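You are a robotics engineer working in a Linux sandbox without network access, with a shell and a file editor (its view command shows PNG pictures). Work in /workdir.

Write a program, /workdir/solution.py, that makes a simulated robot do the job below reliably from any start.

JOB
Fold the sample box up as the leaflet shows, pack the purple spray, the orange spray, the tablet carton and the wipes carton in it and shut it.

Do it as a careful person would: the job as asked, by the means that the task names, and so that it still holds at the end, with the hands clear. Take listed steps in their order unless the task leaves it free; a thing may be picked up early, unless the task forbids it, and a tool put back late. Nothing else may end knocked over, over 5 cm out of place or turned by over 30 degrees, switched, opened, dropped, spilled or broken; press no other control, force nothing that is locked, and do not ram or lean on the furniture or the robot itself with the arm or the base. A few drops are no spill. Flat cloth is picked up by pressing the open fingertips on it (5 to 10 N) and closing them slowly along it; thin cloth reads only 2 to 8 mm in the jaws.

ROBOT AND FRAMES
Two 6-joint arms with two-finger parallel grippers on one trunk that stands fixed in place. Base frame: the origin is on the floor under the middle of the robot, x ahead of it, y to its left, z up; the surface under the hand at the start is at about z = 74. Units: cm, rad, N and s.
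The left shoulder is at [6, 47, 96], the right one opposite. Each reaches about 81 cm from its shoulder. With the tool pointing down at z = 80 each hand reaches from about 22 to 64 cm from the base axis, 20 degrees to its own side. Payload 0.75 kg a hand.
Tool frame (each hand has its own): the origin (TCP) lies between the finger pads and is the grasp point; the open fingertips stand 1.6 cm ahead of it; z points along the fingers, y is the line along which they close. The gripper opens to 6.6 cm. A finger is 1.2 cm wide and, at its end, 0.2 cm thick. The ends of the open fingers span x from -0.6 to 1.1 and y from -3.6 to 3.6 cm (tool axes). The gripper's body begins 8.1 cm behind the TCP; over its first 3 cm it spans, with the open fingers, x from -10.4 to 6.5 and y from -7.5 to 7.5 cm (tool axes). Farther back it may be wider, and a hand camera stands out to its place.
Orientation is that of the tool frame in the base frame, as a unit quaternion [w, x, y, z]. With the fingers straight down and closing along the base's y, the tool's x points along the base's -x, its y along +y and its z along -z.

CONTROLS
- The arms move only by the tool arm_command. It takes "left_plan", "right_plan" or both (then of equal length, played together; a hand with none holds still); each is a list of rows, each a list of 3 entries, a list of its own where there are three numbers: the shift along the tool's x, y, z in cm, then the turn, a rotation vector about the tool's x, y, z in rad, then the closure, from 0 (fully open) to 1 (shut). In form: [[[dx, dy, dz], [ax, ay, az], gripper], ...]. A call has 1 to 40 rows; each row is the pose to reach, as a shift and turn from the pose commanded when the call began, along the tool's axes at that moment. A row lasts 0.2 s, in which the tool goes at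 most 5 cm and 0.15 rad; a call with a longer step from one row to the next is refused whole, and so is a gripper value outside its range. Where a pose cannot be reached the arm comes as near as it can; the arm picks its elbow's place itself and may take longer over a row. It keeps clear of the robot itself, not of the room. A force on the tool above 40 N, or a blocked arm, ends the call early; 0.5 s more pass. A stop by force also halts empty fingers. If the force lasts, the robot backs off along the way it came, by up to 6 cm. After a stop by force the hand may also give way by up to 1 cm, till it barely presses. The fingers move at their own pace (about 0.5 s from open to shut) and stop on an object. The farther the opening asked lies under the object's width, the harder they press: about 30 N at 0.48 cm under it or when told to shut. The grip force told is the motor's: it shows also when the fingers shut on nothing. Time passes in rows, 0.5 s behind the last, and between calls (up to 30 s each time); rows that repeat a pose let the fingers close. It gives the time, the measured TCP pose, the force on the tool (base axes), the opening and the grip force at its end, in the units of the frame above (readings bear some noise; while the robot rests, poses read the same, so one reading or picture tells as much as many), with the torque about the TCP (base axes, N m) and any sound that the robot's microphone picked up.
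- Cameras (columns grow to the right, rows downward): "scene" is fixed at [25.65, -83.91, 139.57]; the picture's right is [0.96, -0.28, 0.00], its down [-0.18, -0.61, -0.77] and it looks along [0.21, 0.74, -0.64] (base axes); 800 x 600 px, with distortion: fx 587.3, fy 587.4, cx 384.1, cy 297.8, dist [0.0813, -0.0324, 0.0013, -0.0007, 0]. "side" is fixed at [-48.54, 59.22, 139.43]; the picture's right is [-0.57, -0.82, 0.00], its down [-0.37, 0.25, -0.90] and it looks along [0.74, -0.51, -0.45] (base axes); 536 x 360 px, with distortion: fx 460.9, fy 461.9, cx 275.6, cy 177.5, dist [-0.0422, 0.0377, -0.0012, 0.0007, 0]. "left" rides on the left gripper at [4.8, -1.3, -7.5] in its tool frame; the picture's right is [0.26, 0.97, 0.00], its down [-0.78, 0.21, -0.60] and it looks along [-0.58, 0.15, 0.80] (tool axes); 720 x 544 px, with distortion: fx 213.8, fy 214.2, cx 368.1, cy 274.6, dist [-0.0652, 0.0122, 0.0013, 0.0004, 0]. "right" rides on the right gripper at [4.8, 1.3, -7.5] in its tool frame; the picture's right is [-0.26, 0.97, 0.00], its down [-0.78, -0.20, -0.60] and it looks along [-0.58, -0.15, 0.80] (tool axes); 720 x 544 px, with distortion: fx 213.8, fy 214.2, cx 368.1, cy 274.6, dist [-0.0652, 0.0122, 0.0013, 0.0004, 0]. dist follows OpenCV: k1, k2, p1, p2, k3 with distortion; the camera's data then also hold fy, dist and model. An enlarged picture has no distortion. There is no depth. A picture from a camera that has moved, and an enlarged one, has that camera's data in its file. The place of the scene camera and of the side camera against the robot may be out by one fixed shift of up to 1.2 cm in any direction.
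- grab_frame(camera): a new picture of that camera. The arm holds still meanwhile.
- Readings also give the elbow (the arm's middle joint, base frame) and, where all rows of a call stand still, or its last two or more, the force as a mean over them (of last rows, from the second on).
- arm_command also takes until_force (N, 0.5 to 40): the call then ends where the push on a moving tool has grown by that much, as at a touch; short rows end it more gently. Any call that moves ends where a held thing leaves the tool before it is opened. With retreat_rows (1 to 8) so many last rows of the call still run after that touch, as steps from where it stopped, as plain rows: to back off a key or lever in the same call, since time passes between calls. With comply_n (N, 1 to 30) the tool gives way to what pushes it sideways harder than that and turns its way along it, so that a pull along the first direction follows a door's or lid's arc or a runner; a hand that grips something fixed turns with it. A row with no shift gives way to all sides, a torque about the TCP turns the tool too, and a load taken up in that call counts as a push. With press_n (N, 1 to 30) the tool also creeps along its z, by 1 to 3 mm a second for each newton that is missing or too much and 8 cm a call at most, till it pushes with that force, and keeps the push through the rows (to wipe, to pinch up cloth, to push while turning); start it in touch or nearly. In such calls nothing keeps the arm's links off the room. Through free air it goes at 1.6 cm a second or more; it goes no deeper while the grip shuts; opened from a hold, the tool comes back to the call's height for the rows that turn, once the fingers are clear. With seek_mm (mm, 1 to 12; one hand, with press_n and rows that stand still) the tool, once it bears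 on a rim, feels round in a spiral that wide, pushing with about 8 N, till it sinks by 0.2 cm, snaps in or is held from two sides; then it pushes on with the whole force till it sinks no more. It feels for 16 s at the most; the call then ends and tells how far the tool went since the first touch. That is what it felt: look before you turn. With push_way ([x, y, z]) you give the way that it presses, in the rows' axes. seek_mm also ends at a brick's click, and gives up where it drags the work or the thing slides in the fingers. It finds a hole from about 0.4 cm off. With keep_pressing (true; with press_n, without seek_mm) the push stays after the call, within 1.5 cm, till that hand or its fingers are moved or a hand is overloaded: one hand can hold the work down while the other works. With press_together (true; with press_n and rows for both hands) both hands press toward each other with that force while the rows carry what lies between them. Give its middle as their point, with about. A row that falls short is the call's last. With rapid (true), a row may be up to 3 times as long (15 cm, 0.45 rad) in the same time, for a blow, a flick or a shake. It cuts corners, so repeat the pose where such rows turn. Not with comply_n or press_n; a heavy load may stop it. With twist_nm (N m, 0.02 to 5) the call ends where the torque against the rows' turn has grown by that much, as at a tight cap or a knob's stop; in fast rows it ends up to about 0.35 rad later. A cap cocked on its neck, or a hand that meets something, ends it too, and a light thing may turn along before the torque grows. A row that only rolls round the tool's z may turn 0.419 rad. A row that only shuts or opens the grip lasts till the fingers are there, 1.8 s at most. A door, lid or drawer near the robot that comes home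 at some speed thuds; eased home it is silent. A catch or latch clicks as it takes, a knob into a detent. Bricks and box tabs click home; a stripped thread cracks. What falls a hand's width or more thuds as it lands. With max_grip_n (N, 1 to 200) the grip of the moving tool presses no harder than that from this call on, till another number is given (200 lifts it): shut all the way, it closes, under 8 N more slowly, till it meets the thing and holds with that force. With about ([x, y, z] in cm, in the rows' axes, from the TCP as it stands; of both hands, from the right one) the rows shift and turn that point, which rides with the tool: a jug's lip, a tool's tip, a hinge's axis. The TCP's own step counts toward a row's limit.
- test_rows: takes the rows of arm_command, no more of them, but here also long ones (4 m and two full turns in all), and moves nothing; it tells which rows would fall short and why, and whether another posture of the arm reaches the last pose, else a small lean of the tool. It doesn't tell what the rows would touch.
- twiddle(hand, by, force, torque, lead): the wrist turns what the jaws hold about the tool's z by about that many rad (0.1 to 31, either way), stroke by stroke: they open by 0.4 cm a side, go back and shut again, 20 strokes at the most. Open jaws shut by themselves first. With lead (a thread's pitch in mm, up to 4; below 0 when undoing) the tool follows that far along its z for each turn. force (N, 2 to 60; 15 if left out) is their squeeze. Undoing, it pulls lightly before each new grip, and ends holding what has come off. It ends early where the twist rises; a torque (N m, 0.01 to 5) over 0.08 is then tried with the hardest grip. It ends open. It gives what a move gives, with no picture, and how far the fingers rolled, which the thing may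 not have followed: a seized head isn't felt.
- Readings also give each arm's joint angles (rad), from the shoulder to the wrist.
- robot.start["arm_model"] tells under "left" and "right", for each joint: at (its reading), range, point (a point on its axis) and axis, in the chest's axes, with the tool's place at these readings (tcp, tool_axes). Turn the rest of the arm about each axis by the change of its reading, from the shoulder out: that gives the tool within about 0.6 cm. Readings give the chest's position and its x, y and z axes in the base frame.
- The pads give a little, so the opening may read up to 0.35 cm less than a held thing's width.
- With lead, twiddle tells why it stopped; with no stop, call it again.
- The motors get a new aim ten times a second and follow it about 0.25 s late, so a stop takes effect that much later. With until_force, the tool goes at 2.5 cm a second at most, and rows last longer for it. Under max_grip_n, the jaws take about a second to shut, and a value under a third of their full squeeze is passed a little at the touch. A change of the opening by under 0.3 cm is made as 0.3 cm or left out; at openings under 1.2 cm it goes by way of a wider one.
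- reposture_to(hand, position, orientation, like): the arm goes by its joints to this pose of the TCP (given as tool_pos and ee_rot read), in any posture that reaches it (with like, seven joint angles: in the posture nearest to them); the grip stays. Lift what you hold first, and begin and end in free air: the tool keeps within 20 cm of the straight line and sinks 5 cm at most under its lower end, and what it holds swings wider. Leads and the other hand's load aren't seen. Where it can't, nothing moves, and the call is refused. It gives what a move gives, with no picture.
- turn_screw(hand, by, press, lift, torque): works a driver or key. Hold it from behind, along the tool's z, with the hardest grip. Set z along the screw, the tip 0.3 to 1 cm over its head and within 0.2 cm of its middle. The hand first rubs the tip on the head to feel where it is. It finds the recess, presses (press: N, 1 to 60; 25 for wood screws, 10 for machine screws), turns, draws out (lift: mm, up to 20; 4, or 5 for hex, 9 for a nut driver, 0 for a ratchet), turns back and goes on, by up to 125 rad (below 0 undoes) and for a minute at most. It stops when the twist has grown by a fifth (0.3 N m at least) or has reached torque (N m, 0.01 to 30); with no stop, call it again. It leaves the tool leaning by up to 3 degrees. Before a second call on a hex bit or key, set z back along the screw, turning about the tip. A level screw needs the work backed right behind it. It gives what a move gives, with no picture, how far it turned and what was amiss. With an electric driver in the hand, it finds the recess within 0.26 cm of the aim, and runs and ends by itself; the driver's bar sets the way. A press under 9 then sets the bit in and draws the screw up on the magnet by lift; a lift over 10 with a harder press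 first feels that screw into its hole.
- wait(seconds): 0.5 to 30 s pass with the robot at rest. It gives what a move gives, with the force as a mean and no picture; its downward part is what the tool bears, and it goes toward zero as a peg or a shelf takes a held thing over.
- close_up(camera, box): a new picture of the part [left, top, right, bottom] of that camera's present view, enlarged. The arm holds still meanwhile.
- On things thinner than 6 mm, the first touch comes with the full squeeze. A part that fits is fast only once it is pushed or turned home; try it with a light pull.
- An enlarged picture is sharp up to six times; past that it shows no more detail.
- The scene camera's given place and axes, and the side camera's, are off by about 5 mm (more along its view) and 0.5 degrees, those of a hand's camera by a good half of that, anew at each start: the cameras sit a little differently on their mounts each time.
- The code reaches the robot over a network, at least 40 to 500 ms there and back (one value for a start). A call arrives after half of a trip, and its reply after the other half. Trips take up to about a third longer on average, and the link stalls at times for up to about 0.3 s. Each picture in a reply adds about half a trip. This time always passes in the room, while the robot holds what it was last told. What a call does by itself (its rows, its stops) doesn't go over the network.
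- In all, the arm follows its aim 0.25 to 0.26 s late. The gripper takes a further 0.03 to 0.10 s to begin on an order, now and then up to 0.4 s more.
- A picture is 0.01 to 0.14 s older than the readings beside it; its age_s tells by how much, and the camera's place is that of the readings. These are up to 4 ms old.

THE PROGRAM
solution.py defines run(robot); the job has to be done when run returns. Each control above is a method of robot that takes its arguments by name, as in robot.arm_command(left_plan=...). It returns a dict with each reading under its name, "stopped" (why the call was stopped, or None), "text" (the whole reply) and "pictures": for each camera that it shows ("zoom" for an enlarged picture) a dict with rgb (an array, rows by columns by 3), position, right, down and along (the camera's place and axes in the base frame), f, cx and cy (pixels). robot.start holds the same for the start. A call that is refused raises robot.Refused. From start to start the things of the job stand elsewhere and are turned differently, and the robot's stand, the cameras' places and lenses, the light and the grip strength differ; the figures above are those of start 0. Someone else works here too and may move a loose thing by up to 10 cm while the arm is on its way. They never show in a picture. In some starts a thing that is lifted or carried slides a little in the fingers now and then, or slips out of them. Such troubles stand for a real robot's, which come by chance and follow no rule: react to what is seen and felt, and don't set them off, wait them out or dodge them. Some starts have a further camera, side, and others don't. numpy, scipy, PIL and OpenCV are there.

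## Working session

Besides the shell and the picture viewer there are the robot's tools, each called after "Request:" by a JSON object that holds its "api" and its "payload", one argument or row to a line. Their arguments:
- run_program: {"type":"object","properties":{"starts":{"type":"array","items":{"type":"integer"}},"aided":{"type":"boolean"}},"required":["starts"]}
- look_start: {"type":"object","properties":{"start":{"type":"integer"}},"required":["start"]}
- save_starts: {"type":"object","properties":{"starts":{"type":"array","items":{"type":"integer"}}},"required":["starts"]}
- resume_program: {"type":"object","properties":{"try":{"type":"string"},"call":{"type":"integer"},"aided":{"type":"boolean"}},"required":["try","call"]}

Start 0 reads:
time_s: 0.0
left_tool_pos: [35.73, 21.84, 106.41]
left_ee_rot: [-0.004, 0.001, 1.0, 0.004]
left_force: [0.6, -0.6, 0.2]
left_ft_torque: [0.04, 0.06, -0.02]
left_opening: 6.6
left_finger_force: 0.0
left_joint angles: [0.703, 0.108, 0.0, 1.424, -0.002, 1.62, 0.702]
left_elbow: [13.0, 41.09, 125.2]
right_tool_pos: [32.74, -13.53, 102.47]
right_ee_rot: [-0.004, 0.0, 1.0, -0.004]
right_force: [0.3, -0.6, 0.4]
right_ft_torque: [-0.01, 0.02, -0.01]
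right_opening: 6.6
right_finger_force: 0.1
right_joint angles: [0.897, 0.246, 0.0, 1.365, 0.0, 1.543, 0.895]
right_elbow: [14.2, -36.81, 123.61]
chest position: [-0.01, 0.03, 96.01]
chest axes: [[1.0, -0.0004, 0.0], [0.0004, 1.0, 0.0], [0.0, 0.0, 1.0]]
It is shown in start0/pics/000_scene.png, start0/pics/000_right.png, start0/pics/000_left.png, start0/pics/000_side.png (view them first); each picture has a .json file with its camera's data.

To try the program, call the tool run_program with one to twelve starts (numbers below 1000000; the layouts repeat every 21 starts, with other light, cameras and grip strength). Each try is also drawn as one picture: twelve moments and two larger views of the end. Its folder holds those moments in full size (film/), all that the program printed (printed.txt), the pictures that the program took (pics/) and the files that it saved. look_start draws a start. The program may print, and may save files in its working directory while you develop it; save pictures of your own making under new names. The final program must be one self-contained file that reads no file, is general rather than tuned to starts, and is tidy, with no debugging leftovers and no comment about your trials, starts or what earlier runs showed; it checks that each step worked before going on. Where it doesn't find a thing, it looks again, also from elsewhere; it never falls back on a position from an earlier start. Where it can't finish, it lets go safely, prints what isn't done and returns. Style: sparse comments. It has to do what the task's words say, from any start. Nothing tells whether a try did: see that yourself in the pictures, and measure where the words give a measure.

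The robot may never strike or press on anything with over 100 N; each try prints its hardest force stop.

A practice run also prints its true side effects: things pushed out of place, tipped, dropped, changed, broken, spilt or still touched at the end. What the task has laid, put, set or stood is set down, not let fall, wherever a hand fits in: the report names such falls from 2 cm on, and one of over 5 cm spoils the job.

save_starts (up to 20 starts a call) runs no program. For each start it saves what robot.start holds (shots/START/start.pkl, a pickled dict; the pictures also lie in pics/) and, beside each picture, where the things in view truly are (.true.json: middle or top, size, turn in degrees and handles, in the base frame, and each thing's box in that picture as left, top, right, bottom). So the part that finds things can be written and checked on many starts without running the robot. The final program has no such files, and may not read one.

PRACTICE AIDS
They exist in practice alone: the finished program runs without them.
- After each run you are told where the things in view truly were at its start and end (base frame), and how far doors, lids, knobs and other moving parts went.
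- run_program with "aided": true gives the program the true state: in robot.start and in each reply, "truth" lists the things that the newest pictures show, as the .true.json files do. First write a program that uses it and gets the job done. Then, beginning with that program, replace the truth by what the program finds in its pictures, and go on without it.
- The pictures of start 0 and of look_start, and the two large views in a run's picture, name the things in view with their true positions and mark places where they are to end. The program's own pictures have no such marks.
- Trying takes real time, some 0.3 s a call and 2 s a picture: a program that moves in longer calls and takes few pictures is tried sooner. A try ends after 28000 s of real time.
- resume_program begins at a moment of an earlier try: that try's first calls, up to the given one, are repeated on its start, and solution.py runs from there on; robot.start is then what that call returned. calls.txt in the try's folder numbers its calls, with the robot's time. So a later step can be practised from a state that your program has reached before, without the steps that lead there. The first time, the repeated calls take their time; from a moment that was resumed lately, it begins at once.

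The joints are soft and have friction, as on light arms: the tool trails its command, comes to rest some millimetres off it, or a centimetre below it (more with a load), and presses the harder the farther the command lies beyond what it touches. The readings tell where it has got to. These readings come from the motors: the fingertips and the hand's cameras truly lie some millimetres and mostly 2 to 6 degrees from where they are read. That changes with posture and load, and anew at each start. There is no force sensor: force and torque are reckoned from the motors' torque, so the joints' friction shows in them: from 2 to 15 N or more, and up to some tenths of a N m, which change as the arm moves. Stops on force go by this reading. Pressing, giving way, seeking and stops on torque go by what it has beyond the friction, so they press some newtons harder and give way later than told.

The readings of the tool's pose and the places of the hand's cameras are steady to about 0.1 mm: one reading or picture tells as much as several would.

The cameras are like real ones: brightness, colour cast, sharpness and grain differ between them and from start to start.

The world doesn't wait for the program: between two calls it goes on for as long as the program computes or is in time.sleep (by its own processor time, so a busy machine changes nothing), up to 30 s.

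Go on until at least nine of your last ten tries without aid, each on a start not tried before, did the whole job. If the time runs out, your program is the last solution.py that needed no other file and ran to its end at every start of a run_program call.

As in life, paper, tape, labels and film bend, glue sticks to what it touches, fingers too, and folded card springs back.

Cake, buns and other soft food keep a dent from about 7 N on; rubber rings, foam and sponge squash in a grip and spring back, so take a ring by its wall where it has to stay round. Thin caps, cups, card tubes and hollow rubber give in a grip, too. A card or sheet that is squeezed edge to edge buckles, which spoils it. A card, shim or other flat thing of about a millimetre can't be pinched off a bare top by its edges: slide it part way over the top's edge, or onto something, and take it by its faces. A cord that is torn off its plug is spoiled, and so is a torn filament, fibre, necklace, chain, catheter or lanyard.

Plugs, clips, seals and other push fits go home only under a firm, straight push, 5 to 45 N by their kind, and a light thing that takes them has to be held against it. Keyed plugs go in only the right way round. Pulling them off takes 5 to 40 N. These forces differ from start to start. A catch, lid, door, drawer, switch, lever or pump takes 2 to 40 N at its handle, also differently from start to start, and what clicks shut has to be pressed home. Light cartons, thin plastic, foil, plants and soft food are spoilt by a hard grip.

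```bash
cd /workdir; ls -laR . | head -50; for f in start0/pics/*.json; do echo $f; cat $f; echo; done; nproc; free -g; python3 -c "import cv2, scipy, numpy; print(cv2.__version__, scipy.__version__, numpy.__version__)"; pip list 2>/dev/null
```

```text
.:
total 16
drwxr-xr-x  4 agent agent 4096 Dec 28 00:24 .
drwxr-xr-x 22 root  root  4096 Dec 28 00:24 ..
drwxr-xr-x  2 agent agent 4096 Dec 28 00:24 pics
drwxr-xr-x  3 agent agent 4096 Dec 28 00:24 start0

./pics:
total 8
drwxr-xr-x 2 agent agent 4096 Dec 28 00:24 .
drwxr-xr-x 4 agent agent 4096 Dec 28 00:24 ..

./start0:
total 12
drwxr-xr-x 3 agent agent 4096 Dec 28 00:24 .
drwxr-xr-x 4 agent agent 4096 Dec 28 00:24 ..
drwxr-xr-x 2 agent agent 4096 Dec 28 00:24 pics

./start0/pics:
total 2068
drwxr-xr-x 2 agent agent   4096 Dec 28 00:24 .
drwxr-xr-x 3 agent agent   4096 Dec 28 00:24 ..
-rw-r--r-- 1 agent agent    274 Jan  1  1970 000_left.json
-rw-r--r-- 1 agent agent 525109 Jan  1  1970 000_left.png
-rw-r--r-- 1 agent agent    277 Jan  1  1970 000_right.json
-rw-r--r-- 1 agent agent 557356 Jan  1  1970 000_right.png
-rw-r--r-- 1 agent agent    276 Jan  1  1970 000_scene.json
-rw-r--r-- 1 agent agent 721977 Jan  1  1970 000_scene.png
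-rw-r--r-- 1 agent agent    277 Jan  1  1970 000_side.json
-rw-r--r-- 1 agent agent 275608 Jan  1  1970 000_side.png
start0/pics/000_left.json
{"position": [30.95, 20.59, 113.75], "right": [-0.2552, 0.9668, 0.0091], "down": [0.7801, 0.2003, 0.5927], "along": [0.5712, 0.1583, -0.8054], "f": 213.8, "cx": 368.1, "cy": 274.6, "fy": 214.2, "dist": [-0.0652, 0.0122, 0.0013, 0.0004, 0], "model": "radial", "age_s": 0.035}
start0/pics/000_right.json
{"position": [27.93, -12.21, 109.95], "right": [0.2543, 0.9671, -0.0105], "down": [0.7806, -0.1989, 0.5925], "along": [0.5709, -0.1589, -0.8055], "f": 213.8, "cx": 368.1, "cy": 274.6, "fy": 214.2, "dist": [-0.0652, 0.0122, 0.0013, 0.0004, 0], "model": "radial", "age_s": 0.046}
start0/pics/000_scene.json
{"position": [25.65, -83.91, 139.57], "right": [0.9603, -0.2789, 0.0], "down": [-0.1782, -0.6138, -0.7691], "along": [0.2145, 0.7386, -0.6391], "f": 587.3, "cx": 384.1, "cy": 297.8, "fy": 587.4, "dist": [0.0813, -0.0324, 0.0013, -0.0007, 0], "model": "radial", "age_s": 0.037}
start0/pics/000_side.json
{"position": [-48.54, 59.22, 139.43], "right": [-0.5689, -0.8224, 0.0], "down": [-0.3665, 0.2535, -0.8952], "along": [0.7363, -0.5093, -0.4456], "f": 460.9, "cx": 275.6, "cy": 177.5, "fy": 461.9, "dist": [-0.0422, 0.0377, -0.0012, 0.0007, 0], "model": "radial", "age_s": 0.044}
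2
               total        used        free      shared  buff/cache   available
Mem:               3           0           3           0           0           3
Swap:              0           0           0
4.12.0 1.16.1 2.3.5
```

View /workdir/start0/pics/000_scene.png

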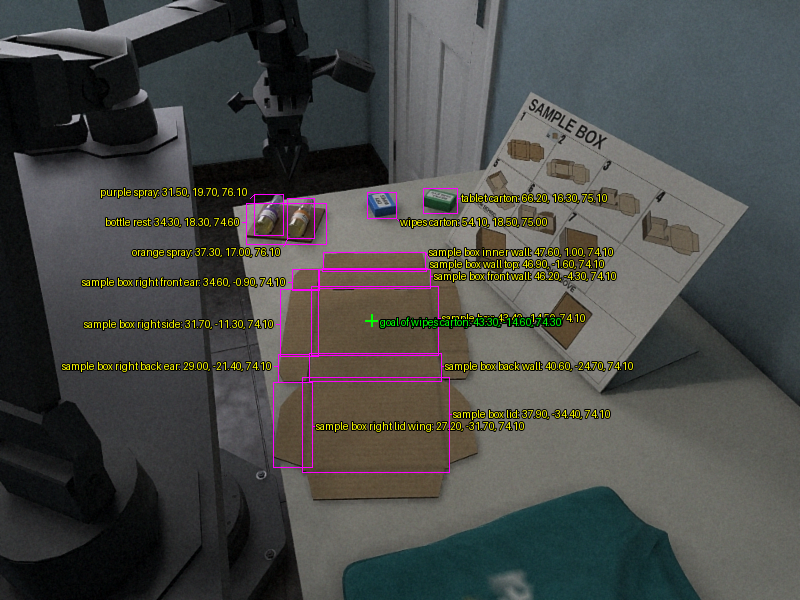

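View /workdir/start0/pics/000_right.png

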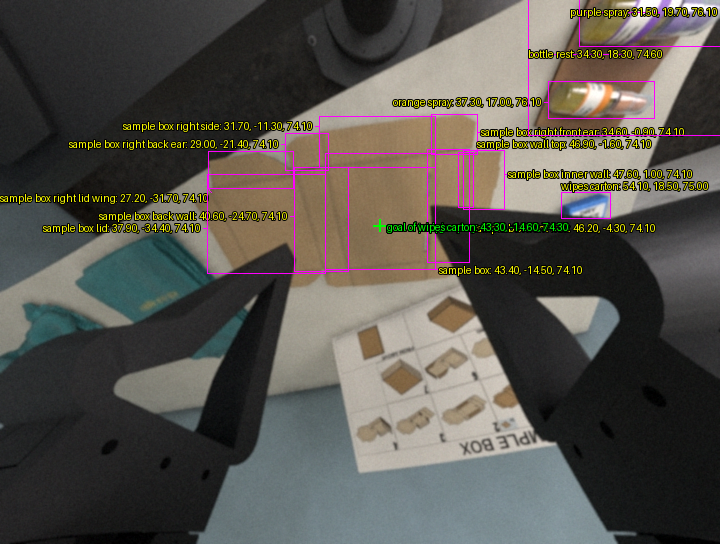

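View /workdir/start0/pics/000_left.png

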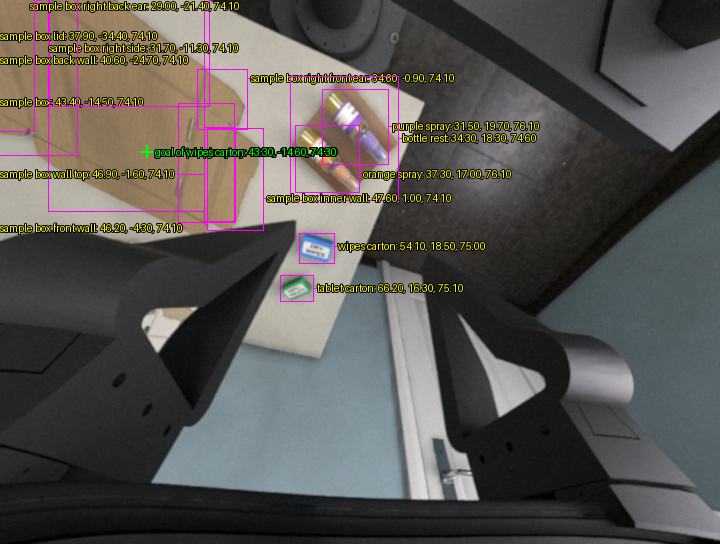

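View /workdir/start0/pics/000_side.png

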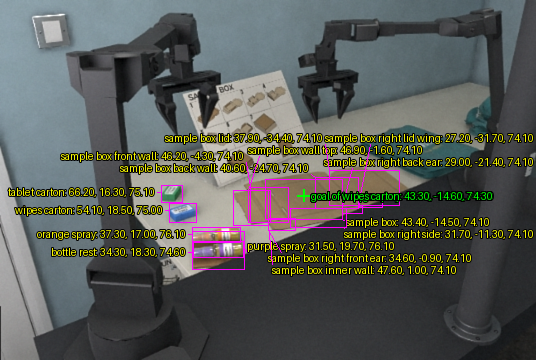

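Request:
{"api": "save_starts", "payload": {
  "starts": [0,1,2,3,4,5,6,7,8,9,10,11,12,13,14,15,16,17,18,19]
}}

```text
shots/0: start.pkl, pics/000_scene.true.json, pics/000_right.true.json, pics/000_left.true.json, pics/000_side.true.json
shots/1: start.pkl, pics/000_scene.true.json, pics/000_right.true.json, pics/000_left.true.json, pics/000_side.true.json
shots/2: start.pkl, pics/000_scene.true.json, pics/000_right.true.json, pics/000_left.true.json, pics/000_side.true.json
shots/3: start.pkl, pics/000_scene.true.json, pics/000_right.true.json, pics/000_left.true.json, pics/000_side.true.json
shots/4: start.pkl, pics/000_scene.true.json, pics/000_right.true.json, pics/000_left.true.json, pics/000_side.true.json
shots/5: start.pkl, pics/000_scene.true.json, pics/000_right.true.json, pics/000_left.true.json, pics/000_side.true.json
shots/6: start.pkl, pics/000_scene.true.json, pics/000_right.true.json, pics/000_left.true.json, pics/000_side.true.json
shots/7: start.pkl, pics/000_scene.true.json, pics/000_right.true.json, pics/000_left.true.json, pics/000_side.true.json
shots/8: start.pkl, pics/000_scene.true.json, pics/000_right.true.json, pics/000_left.true.json, pics/000_side.true.json
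shots/9: start.pkl, pics/000_scene.true.json, pics/000_right.true.json, pics/000_left.true.json, pics/000_side.true.json
shots/10: start.pkl, pics/000_scene.true.json, pics/000_right.true.json, pics/000_left.true.json, pics/000_side.true.json
shots/11: start.pkl, pics/000_scene.true.json, pics/000_right.true.json, pics/000_left.true.json, pics/000_side.true.json
shots/12: start.pkl, pics/000_scene.true.json, pics/000_right.true.json, pics/000_left.true.json, pics/000_side.true.json
shots/13: start.pkl, pics/000_scene.true.json, pics/000_right.true.json, pics/000_left.true.json, pics/000_side.true.json
shots/14: start.pkl, pics/000_scene.true.json, pics/000_right.true.json, pics/000_left.true.json, pics/000_side.true.json
shots/15: start.pkl, pics/000_scene.true.json, pics/000_right.true.json, pics/000_left.true.json, pics/000_side.true.json
shots/16: start.pkl, pics/000_scene.true.json, pics/000_right.true.json, pics/000_left.true.json, pics/000_side.true.json
shots/17: start.pkl, pics/000_scene.true.json, pics/000_right.true.json, pics/000_left.true.json, pics/000_side.true.json
shots/18: start.pkl, pics/000_scene.true.json, pics/000_right.true.json, pics/000_left.true.json, pics/000_side.true.json
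shots/19: start.pkl, pics/000_scene.true.json, pics/000_right.true.json, pics/000_left.true.json, pics/000_side.true.json
```

```bash
cd /workdir; cat > solution.py <<'E'
from PIL import Image
def run(robot):
    s=robot.start
    print({k:v for k,v in s.items() if k!='pictures'})
    for i,b in enumerate([[440,80,760,400],[480,100,620,205],[580,150,740,270],[450,170,600,280],[520,210,680,330],[520,270,640,360],[260,240,490,510]]):
        r=robot.close_up(camera='scene',box=b)
        print(r['text'])
        print({k:(v.shape if k=='rgb' else v) for k,v in r['pictures']['zoom'].items()})
    print(dir(robot))
E
```

```text
(no output)
```

Request:
{"api": "run_program", "payload": {
  "starts": [0],
  "aided": true
}}

```text
start 0: the program ran to its end; ended at 5 s after 7 calls; force stops 0; side effects: none; picture: runs/002_start0/film.png
truly, at the start (base frame, cm): sample box middle [43.4, -14.5, 74.1], turned 165.0 degrees; purple spray middle [31.5, 19.7, 76.1], turned -25.0 degrees; sample box inside top [43.3, -14.6, 74.3], turned 165.0 degrees; orange spray middle [37.3, 17.0, 76.1], turned -25.0 degrees; tablet carton middle [66.2, 16.3, 75.1], turned 137.0 degrees; wipes carton middle [54.1, 18.5, 75.0], turned 91.0 degrees; sample box right side middle [31.7, -11.3, 74.1], turned to 0.0 degrees (shut 90.0, open 0.0); sample box right back ear middle [29.0, -21.4, 74.1], turned to 0.0 degrees (shut 90.0, open 0.0); sample box right front ear middle [34.6, -0.9, 74.1], turned to -0.0 degrees (shut 90.0, open 0.0); sample box back wall middle [40.6, -24.7, 74.1], turned to -0.0 degrees (shut 90.0, open 0.0); bottle rest middle [34.3, 18.3, 74.6], turned -25.0 degrees; sample box front wall middle [46.2, -4.3, 74.1], turned to -0.0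 degrees (shut 90.0, open 0.0); sample box wall top middle [46.9, -1.6, 74.1], turned to -0.0 degrees (shut 90.0, open 0.0); sample box right lid wing middle [27.2, -31.7, 74.1], turned to 0.0 degrees (shut 90.0, open 0.0); sample box inner wall middle [47.6, 1.0, 74.1], turned to 0.0 degrees (shut 90.0, open 0.0); sample box lid middle [37.9, -34.4, 74.1], turned to 0.0 degrees (shut 90.0, open 0.0)
truly, at the end (base frame, cm): sample box middle [43.4, -14.5, 74.1], turned 165.0 degrees; purple spray middle [31.5, 19.7, 76.1], turned -25.0 degrees; sample box inside top [43.3, -14.6, 74.3], turned 165.0 degrees; orange spray middle [37.3, 17.0, 76.1], turned -25.0 degrees; tablet carton middle [66.2, 16.3, 75.1], turned 137.0 degrees; wipes carton middle [54.1, 18.5, 75.0], turned 91.0 degrees; sample box right side middle [31.7, -11.3, 74.1], turned to 0.0 degrees (shut 90.0, open 0.0); sample box right back ear middle [29.0, -21.4, 74.1], turned to 0.0 degrees (shut 90.0, open 0.0); sample box right front ear middle [34.6, -0.9, 74.1], turned to -0.0 degrees (shut 90.0, open 0.0); sample box back wall middle [40.6, -24.7, 74.1], turned to -0.0 degrees (shut 90.0, open 0.0); bottle rest middle [34.3, 18.3, 74.6], turned -25.0 degrees; sample box front wall middle [46.2, -4.3, 74.1], turned to -0.0 degrees (shut 90.0, open 0.0); sample box wall top middle [46.9, -1.6, 74.1], turned to -0.0 degrees (shut 90.0, open 0.0); sample box right lid wing middle [27.2, -31.7, 74.1], turned to 0.0 degrees (shut 90.0, open 0.0); sample box inner wall middle [47.6, 1.0, 74.1], turned to 0.0 degrees (shut 90.0, open 0.0); sample box lid middle [37.9, -34.4, 74.1], turned to 0.0 degrees (shut 90.0, open 0.0)
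truly, parts that move: sample box right side turns from 90 (shut) to 0 (open) degrees: 0 at the start, 0 to 0 on the way, 0 at the end; sample box right back ear turns from 90 (shut) to 0 (open) degrees: 0 at the start, 0 to 0 on the way, 0 at the end; sample box right front ear turns from 90 (shut) to 0 (open) degrees: -0 at the start, -0 to -0 on the way, -0 at the end; sample box back wall turns from 90 (shut) to 0 (open) degrees: -0 at the start, -0 to -0 on the way, -0 at the end; sample box front wall turns from 90 (shut) to 0 (open) degrees: -0 at the start, -0 to -0 on the way, -0 at the end; sample box wall top turns from 90 (shut) to 0 (open) degrees: -0 at the start, -0 to -0 on the way, -0 at the end; sample box right lid wing turns from 90 (shut) to 0 (open) degrees: 0 at the start, 0 to 0 on the way, 0 at the end; sample box inner wall turns from 90 (shut) to 0 (open) degrees: 0 at the start, 0 to 0 on the way, 0 at the end
139.57]), 'right': array([ 0.9603, -0.2789,  0.    ]), 'down': array([-0.1782, -0.6138, -0.7691]), 'along': array([ 0.2145,  0.7386, -0.6391]), 'f': 1112.8, 'cx': 33.3, 'cy': 408.6, 'age_s': 0.027, 'rgb': (602, 800, 3)}
5.77 times; it has an f, cx and cy of its own
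{'position': array([ 25.65, -83.91, 139.57]), 'right': array([ 0.9603, -0.2789,  0.    ]), 'down': array([-0.1782, -0.6138, -0.7691]), 'along': array([ 0.2145,  0.7386, -0.6391]), 'f': 3390.1, 'cx': -547.1, 'cy': 1131.2, 'age_s': 0.04, 'rgb': (602, 800, 3)}
5.07 times; it has an f, cx and cy of its own
{'position': array([ 25.65, -83.91, 139.57]), 'right': array([ 0.9603, -0.2789,  0.    ]), 'down': array([-0.1782, -0.6138, -0.7691]), 'along': array([ 0.2145,  0.7386, -0.6391]), 'f': 2976.5, 'cx': -972.3, 'cy': 740.5, 'age_s': 0.023, 'rgb': (602, 800, 3)}
5.40 times; it has an f, cx and cy of its own
{'position': array([ 25.65, -83.91, 139.57]), 'right': array([ 0.9603, -0.2789,  0.    ]), 'down': array([-0.1782, -0.6138, -0.7691]), 'along': array([ 0.2145,  0.7386, -0.6391]), 'f': 3169.4, 'cx': -354.3, 'cy': 692.0, 'age_s': 0.027, 'rgb': (602, 800, 3)}
5.04 times; it has an f, cx and cy of its own
{'position': array([ 25.65, -83.91, 139.57]), 'right': array([ 0.9603, -0.2789,  0.    ]), 'down': array([-0.1782, -0.6138, -0.7691]), 'along': array([ 0.2145,  0.7386, -0.6391]), 'f': 2958.3, 'cx': -673.5, 'cy': 440.1, 'age_s': 0.017, 'rgb': (602, 800, 3)}
6.72 times; it has an f, cx and cy of its own
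{'position': array([ 25.65, -83.91, 139.57]), 'right': array([ 0.9603, -0.2789,  0.    ]), 'down': array([-0.1782, -0.6138, -0.7691]), 'along': array([ 0.2145,  0.7386, -0.6391]), 'f': 3944.4, 'cx': -902.5, 'cy': 186.3, 'age_s': 0.023, 'rgb': (602, 800, 3)}
2.25 times; it has an f, cx and cy of its own
{'position': array([ 25.65, -83.91, 139.57]), 'right': array([ 0.9603, -0.2789,  0.    ]), 'down': array([-0.1782, -0.6138, -0.7691]), 'along': array([ 0.2145,  0.7386, -0.6391]), 'f': 1320.4, 'cx': 420.1, 'cy': 129.8, 'age_s': 0.043, 'rgb': (602, 800, 3)}
['Refused', '__class__', '__delattr__', '__dict__', '__dir__', '__doc__', '__eq__', '__firstlineno__', '__format__', '__ge__', '__getattr__', '__getattribute__', '__getstate__', '__gt__', '__hash__', '__init__', '__init_subclass__', '__le__', '__lt__', '__module__', '__ne__', '__new__', '__reduce__', '__reduce_ex__', '__repr__', '__setattr__', '__sizeof__', '__static_attributes__', '__str__', '__subclasshook__', '__weakref__', '_answer', '_n', 'start']
```

```bash
cd /workdir; ls -R runs | head -50; cat runs/002_start0/printed.txt | head -c 9000; cat shots/0/pics/000_scene.true.json
```

```text
runs:
002_start0

runs/002_start0:
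calls.txt
film
film.png
pics
printed.txt
solution.py

runs/002_start0/film:
00_0s.png
01_0s.png
02_0s.png
03_0s.png
04_0s.png
05_0s.png
06_5s.png
07_5s.png
08_5s.png
09_5s.png
10_5s.png
11_5s.png

runs/002_start0/pics:
000_left.json
000_left.png
000_right.json
000_right.png
000_scene.json
000_scene.png
000_side.json
000_side.png
001_zoom.json
001_zoom.png
002_zoom.json
002_zoom.png
003_zoom.json
003_zoom.png
004_zoom.json
004_zoom.png
005_zoom.json
005_zoom.png
006_zoom.json
006_zoom.png
007_zoom.json
007_zoom.png
{'stopped': None, 'text': 'time_s: 0.0\nleft_tool_pos: [35.73, 21.84, 106.41]\nleft_ee_rot: [-0.004, 0.001, 1.0, 0.004]\nleft_force: [0.6, -0.6, 0.2]\nleft_ft_torque: [0.04, 0.06, -0.02]\nleft_opening: 6.6\nleft_finger_force: 0.0\nleft_joint angles: [0.703, 0.108, 0.0, 1.424, -0.002, 1.62, 0.702]\nleft_elbow: [13.0, 41.09, 125.2]\nright_tool_pos: [32.74, -13.53, 102.47]\nright_ee_rot: [-0.004, 0.0, 1.0, -0.004]\nright_force: [0.3, -0.6, 0.4]\nright_ft_torque: [-0.01, 0.02, -0.01]\nright_opening: 6.6\nright_finger_force: 0.1\nright_joint angles: [0.897, 0.246, 0.0, 1.365, 0.0, 1.543, 0.895]\nright_elbow: [14.2, -36.81, 123.61]\nchest position: [-0.01, 0.03, 96.01]\nchest axes: [[1.0, -0.0004, 0.0], [0.0004, 1.0, 0.0], [0.0, 0.0, 1.0]]', 'time_s': 0.0, 'left_tool_pos': [35.73, 21.84, 106.41], 'left_ee_rot': [-0.004, 0.001, 1.0, 0.004], 'left_force': [0.6, -0.6, 0.2], 'left_ft_torque': [0.04, 0.06, -0.02], 'left_opening': 6.6, 'left_finger_force': 0.0, 'left_joint angles': [0.703, 0.108, 0.0, 1.424, -0.002, 1.62, 0.702], 'left_elbow': [13.0, 41.09, 125.2], 'right_tool_pos': [32.74, -13.53, 102.47], 'right_ee_rot': [-0.004, 0.0, 1.0, -0.004], 'right_force': [0.3, -0.6, 0.4], 'right_ft_torque': [-0.01, 0.02, -0.01], 'right_opening': 6.6, 'right_finger_force': 0.1, 'right_joint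 angles': [0.897, 0.246, 0.0, 1.365, 0.0, 1.543, 0.895], 'right_elbow': [14.2, -36.81, 123.61], 'chest position': [-0.01, 0.03, 96.01], 'chest axes': [[1.0, -0.0004, 0.0], [0.0004, 1.0, 0.0], [0.0, 0.0, 1.0]], 'truth': [{'name': 'sample box', 'centre': [43.4, -14.5, 74.1], 'size': [19.3, 16.3, 0.3], 'yaw': 165.0, 'tilt': 0, 'foot_top_z': [74.0, 74.3]}, {'name': 'purple spray', 'centre': [31.5, 19.7, 76.1], 'size': [3.1, 3.1, 11.6], 'yaw': -25.0, 'tilt': 90, 'foot_top_z': [74.6, 77.7]}, {'name': 'sample box inside', 'top': [43.3, -14.6, 74.3], 'size': [16.6, 12.6], 'yaw': 165.0}, {'name': 'orange spray', 'centre': [37.3, 17.0, 76.1], 'size': [3.1, 3.1, 11.6], 'yaw': -25.0, 'tilt': 90, 'foot_top_z': [74.6, 77.7]}, {'name': 'tablet carton', 'centre': [66.2, 16.3, 75.1], 'size': [6.0, 4.0, 2.2], 'yaw': 137.0, 'tilt': 0, 'foot_top_z': [74.0, 76.2]}, {'name': 'wipes carton', 'centre': [54.1, 18.5, 75.0], 'size': [6.0, 4.5, 2.0], 'yaw': 91.0, 'tilt': 0, 'foot_top_z': [74.0, 76.0]}, {'name': 'sample box right side', 'centre': [31.7, -11.3, 74.1], 'moves': 'turns', 'axis': [0.26, 0.96, 0.0], 'pivot': [34.1, -11.9, 74.1], 'now': 0.0, 'shut_open': [90.0, 0.0]}, {'name': 'sample box right back ear', 'centre': [29.0, -21.4, 74.1], 'handles': [[28.9, -23.5, 74.1]], 'moves': 'turns', 'axis': [-0.96, 0.26, 0.0], 'pivot': [29.6, -18.8, 74.1], 'now': 0.0, 'shut_open': [90.0, 0.0]}, {'name': 'sample box right front ear', 'centre': [34.6, -0.9, 74.1], 'handles': [[35.6, 1.2, 74.1]], 'moves': 'turns', 'axis': [0.96, -0.26, 0.0], 'pivot': [33.7, -3.7, 74.1], 'now': -0.0, 'shut_open': [90.0, 0.0]}, {'name': 'sample box back wall', 'centre': [40.6, -24.7, 74.1], 'moves': 'turns', 'axis': [-0.96, 0.26, 0.0], 'pivot': [41.2, -22.3, 74.1], 'now': -0.0, 'shut_open': [90.0, 0.0]}, {'name': 'bottle rest',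 'centre': [34.3, 18.3, 74.6], 'size': [13.0, 12.0, 1.2], 'yaw': -25.0, 'tilt': 0, 'foot_top_z': [74.0, 75.1]}, {'name': 'sample box front wall', 'centre': [46.2, -4.3, 74.1], 'moves': 'turns', 'axis': [0.96, -0.26, 0.0], 'pivot': [45.5, -6.6, 74.1], 'now': -0.0, 'shut_open': [90.0, 0.0]}, {'name': 'sample box wall top', 'centre': [46.9, -1.6, 74.1], 'moves': 'turns', 'axis': [0.96, -0.26, 0.0], 'pivot': [46.8, -2.0, 74.1], 'now': -0.0, 'shut_open': [90.0, 0.0]}, {'name': 'sample box right lid wing', 'centre': [27.2, -31.7, 74.1], 'handles': [[25.6, -32.4, 74.1]], 'moves': 'turns', 'axis': [0.26, 0.96, 0.0], 'pivot': [29.1, -31.9, 74.1], 'now': 0.0, 'shut_open': [90.0, 0.0]}, {'name': 'sample box inner wall', 'centre': [47.6, 1.0, 74.1], 'handles': [[48.0, 2.5, 74.1]], 'moves': 'turns', 'axis': [0.96, -0.26, 0.0], 'pivot': [47.0, -1.3, 74.1], 'now': 0.0, 'shut_open': [90.0, 0.0]}, {'name': 'sample box lid', 'centre': [37.9, -34.4, 74.1], 'moves': 'turns', 'axis': [-0.96, 0.26, 0.0], 'pivot': [40.0, -27.0, 74.1], 'now': 0.0, 'shut_open': [90.0, 0.0]}], 'arm_model': {'left': {'at': [0.70284, 0.10734, 0.0, 1.42436, -0.00122, 1.62019, 0.70092], 'range': [[-3.05433, 3.05433], [-1.81514, 1.22173], [0.0, 0.0], [0.03491, 3.10669], [-3.05433, 3.05433], [-1.8326, 2.19911], [-3.05433, 3.05433]], 'point': [[6.0, 47.0, -4.8], [6.0, 47.0, 0.0], [6.0, 47.0, 0.0], [12.97, 41.09, 29.19], [28.22, 28.18, 29.97], [35.84, 21.72, 30.36], [35.77, 21.8, 19.89]], 'axis': [[0.0, 0.0, -1.0], [0.6464, 0.763, 0.0], [0.0, 0.0, 0.0], [0.6464, 0.763, 0.0], [-0.7624, 0.6459, -0.0391], [0.6464, 0.763, 0.0012], [0.0072, -0.0076, 0.9999]], 'slides': [False, False, False, False, False, False, False], 'tcp': [35.71, 21.87, 10.39], 'tool_axes': [[-1.0, 0.001, 0.0064], [0.0011, 1.0, 0.0076], [-0.0064, 0.0076,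 -1.0]]}, 'right': {'at': [0.8971, 0.24627, 0.0, 1.36432, 0.00052, 1.54235, 0.895], 'range': [[-3.05433, 3.05433], [-1.81514, 1.22173], [0.0, 0.0], [0.03491, 3.10669], [-3.05433, 3.05433], [-1.8326, 2.19911], [-3.05433, 3.05433]], 'point': [[6.0, -47.0, -4.81], [6.0, -47.0, 0.0], [6.0, -47.0, 0.0], [14.17, -36.77, 27.64], [26.64, -21.15, 26.85], [32.87, -13.34, 26.45], [32.79, -13.43, 15.97]], 'axis': [[0.0, 0.0, 1.0], [-0.7815, 0.6239, 0.0], [0.0, 0.0, 0.0], [-0.7815, 0.6239, 0.0], [0.6234, 0.7809, -0.0399], [-0.7815, 0.6239, 0.0005], [-0.0076, -0.0086, -0.9999]], 'slides': [False, False, False, False, False, False, False], 'tcp': [32.73, -13.52, 6.47], 'tool_axes': [[-1.0, -0.0012, 0.0068], [-0.0013, 1.0, -0.0086], [-0.0068, -0.0086, -0.9999]]}}}
1.89 times; it has an f, cx and cy of its own
{'position': array([ 25.65, -83.91, 139.57]), 'right': array([ 0.9603, -0.2789,  0.    ]), 'down': array([-0.1782, -0.6138, -0.7691]), 'along': array([ 0.2145,  0.7386, -0.6391]), 'f': 1112.8, 'cx': 33.3, 'cy': 408.6, 'age_s': 0.027, 'rgb': (602, 800, 3)}
5.77 times; it has an f, cx and cy of its own
{'position': array([ 25.65, -83.91, 139.57]), 'right': array([ 0.9603, -0.2789,  0.    ]), 'down': array([-0.1782, -0.6138, -0.7691]), 'along': array([ 0.2145,  0.7386, -0.6391]), 'f': 3390.1, 'cx': -547.1, 'cy': 1131.2, 'age_s': 0.04, 'rgb': (602, 800, 3)}
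5.07 times; it has an f, cx and cy of its own
{'position': array([ 25.65, -83.91, 139.57]), 'right': array([ 0.9603, -0.2789,  0.    ]), 'down': array([-0.1782, -0.6138, -0.7691]), 'along': array([ 0.2145,  0.7386, -0.6391]), 'f': 2976.5, 'cx': -972.3, 'cy': 740.5, 'age_s': 0.023, 'rgb': (602, 800, 3)}
5.40 times; it has an f, cx and cy of its own
{'position': array([ 25.65, -83.91, 139.57]), 'right': array([ 0.9603, -0.2789,  0.    ]), 'down': array([-0.1782, -0.6138, -0.7691]), 'along': array([ 0.2145,  0.7386, -0.6391]), 'f': 3169.4, 'cx': -354.3, 'cy': 692.0, 'age_s': 0.027, 'rgb': (602, 800, 3)}
5.04 times; it has an f, cx and cy of its own
{'position': array([ 25.65, -83.91, 139.57]), 'right': array([ 0.9603, -0.2789,  0.    ]), 'down': array([-0.1782, -0.6138, -0.7691]), 'along': array([ 0.2145,  0.7386, -0.6391]), 'f': 2958.3, 'cx': -673.5, 'cy': 440.1, 'age_s': 0.017, 'rgb': (602, 800, 3)}
6.72 times; it has an f, cx and cy of its own
{'position': array([ 25.65, -83.91, 139.57]), 'right': array([ 0.9603, -0.2789,  0.    ]), 'down': array([-0.1782, -0.6138, -0.7691]), 'along': array([ 0.2145,  0.7386, -0.6391]), 'f': 3944.4, 'cx': -902.5, 'cy': 186.3, 'age_s': 0.023, 'rgb': (602, 800, 3)}
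2.25 times; it has an f, cx and cy of its own
{'position': array([ 25.65, -83.91, 139.57]), 'right': array([ 0.9603, -0.2789,  0.    ]), 'down': array([-0.1782, -0.6138, -0.7691]), 'along': array([ 0.2145,  0.7386, -0.6391]), 'f': 1320.4, 'cx': 420.1, 'cy': 129.8, 'age_s': 0.043, 'rgb': (602, 800, 3)}
['Refused', '__class__', '__delattr__', '__dict__', '__dir__', '__doc__', '__eq__', '__firstlineno__', '__format__', '__ge__', '__getattr__', '__getattribute__', '__getstate__', '__gt__', '__hash__', '__init__', '__init_subclass__', '__le__', '__lt__', '__module__', '__ne__', '__new__', '__reduce__', '__reduce_ex__', '__repr__', '__setattr__', '__sizeof__', '__static_attributes__', '__str__', '__subclasshook__', '__weakref__', '_answer', '_n', 'start']
{"time_s": 0.0, "things": [{"name": "sample box", "centre": [43.4, -14.5, 74.1], "size": [19.3, 16.3, 0.3], "yaw": 165.0, "tilt": 0, "foot_top_z": [74.0, 74.3], "box": [311, 286, 438, 355]}, {"name": "purple spray", "centre": [31.5, 19.7, 76.1], "size": [3.1, 3.1, 11.6], "yaw": -25.0, "tilt": 90, "foot_top_z": [74.6, 77.7], "box": [254, 194, 283, 235]}, {"name": "sample box inside", "top": [43.3, -14.6, 74.3], "size": [16.6, 12.6], "yaw": 165.0}, {"name": "orange spray", "centre": [37.3, 17.0, 76.1], "size": [3.1, 3.1, 11.6], "yaw": -25.0, "tilt": 90, "foot_top_z": [74.6, 77.7], "box": [287, 198, 314, 238]}, {"name": "tablet carton", "centre": [66.2, 16.3, 75.1], "size": [6.0, 4.0, 2.2], "yaw": 137.0, "tilt": 0, "foot_top_z": [74.0, 76.2], "box": [423, 188, 457, 213]}, {"name": "wipes carton", "centre": [54.1, 18.5, 75.0], "size": [6.0, 4.5, 2.0], "yaw": 91.0, "tilt": 0, "foot_top_z": [74.0, 76.0], "box": [367, 192, 396, 218]}, {"name": "sample box right side", "centre": [31.7, -11.3, 74.1], "moves": "turns", "axis": [0.26, 0.96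, 0.0], "pivot": [34.1, -11.9, 74.1], "now": 0.0, "shut_open": [90.0, 0.0], "box": [280, 289, 318, 356]}, {"name": "sample box right back ear", "centre": [29.0, -21.4, 74.1], "handles": [[28.9, -23.5, 74.1]], "moves": "turns", "axis": [-0.96, 0.26, 0.0], "pivot": [29.6, -18.8, 74.1], "now": 0.0, "shut_open": [90.0, 0.0], "box": [278, 354, 309, 382]}, {"name": "sample box right front ear", "centre": [34.6, -0.9, 74.1], "handles": [[35.6, 1.2, 74.1]], "moves": "turns", "axis": [0.96, -0.26, 0.0], "pivot": [33.7, -3.7, 74.1], "now": -0.0, "shut_open": [90.0, 0.0], "box": [292, 269, 319, 290]}, {"name": "sample box back wall", "centre": [40.6, -24.7, 74.1], "moves": "turns", "axis": [-0.96, 0.26, 0.0], "pivot": [41.2, -22.3, 74.1], "now": -0.0, "shut_open": [90.0, 0.0], "box": [309, 353, 441, 381]}, {"name": "bottle rest", "centre": [34.3, 18.3, 74.6], "size": [13.0, 12.0, 1.2], "yaw": -25.0, "tilt": 0, "foot_top_z": [74.0, 75.1], "box": [246, 203, 326, 244]}, {"name": "sample box front wall", "centre": [46.2, -4.3, 74.1], "moves": "turns", "axis": [0.96, -0.26, 0.0], "pivot": [45.5, -6.6, 74.1], "now": -0.0, "shut_open": [90.0, 0.0], "box": [318, 269, 430, 288]}, {"name": "sample box wall top", "centre": [46.9, -1.6, 74.1], "moves": "turns", "axis": [0.96, -0.26, 0.0], "pivot": [46.8, -2.0, 74.1], "now": -0.0, "shut_open": [90.0, 0.0], "box": [322, 268, 426, 271]}, {"name": "sample box right lid wing", "centre": [27.2, -31.7, 74.1], "handles": [[25.6, -32.4, 74.1]], "moves": "turns", "axis": [0.26, 0.96, 0.0], "pivot": [29.1, -31.9, 74.1], "now": 0.0, "shut_open": [90.0, 0.0], "box": [273, 382, 312, 467]}, {"name": "sample box inner wall", "centre": [47.6, 1.0, 74.1], "handles": [[48.0, 2.5, 74.1]], "moves": "turns", "axis": [0.96, -0.26, 0.0], "pivot": [47.0, -1.3, 74.1],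 "now": 0.0, "shut_open": [90.0, 0.0], "box": [323, 252, 425, 269]}, {"name": "sample box lid", "centre": [37.9, -34.4, 74.1], "moves": "turns", "axis": [-0.96, 0.26, 0.0], "pivot": [40.0, -27.0, 74.1], "now": 0.0, "shut_open": [90.0, 0.0], "box": [302, 377, 449, 472]}]}
```

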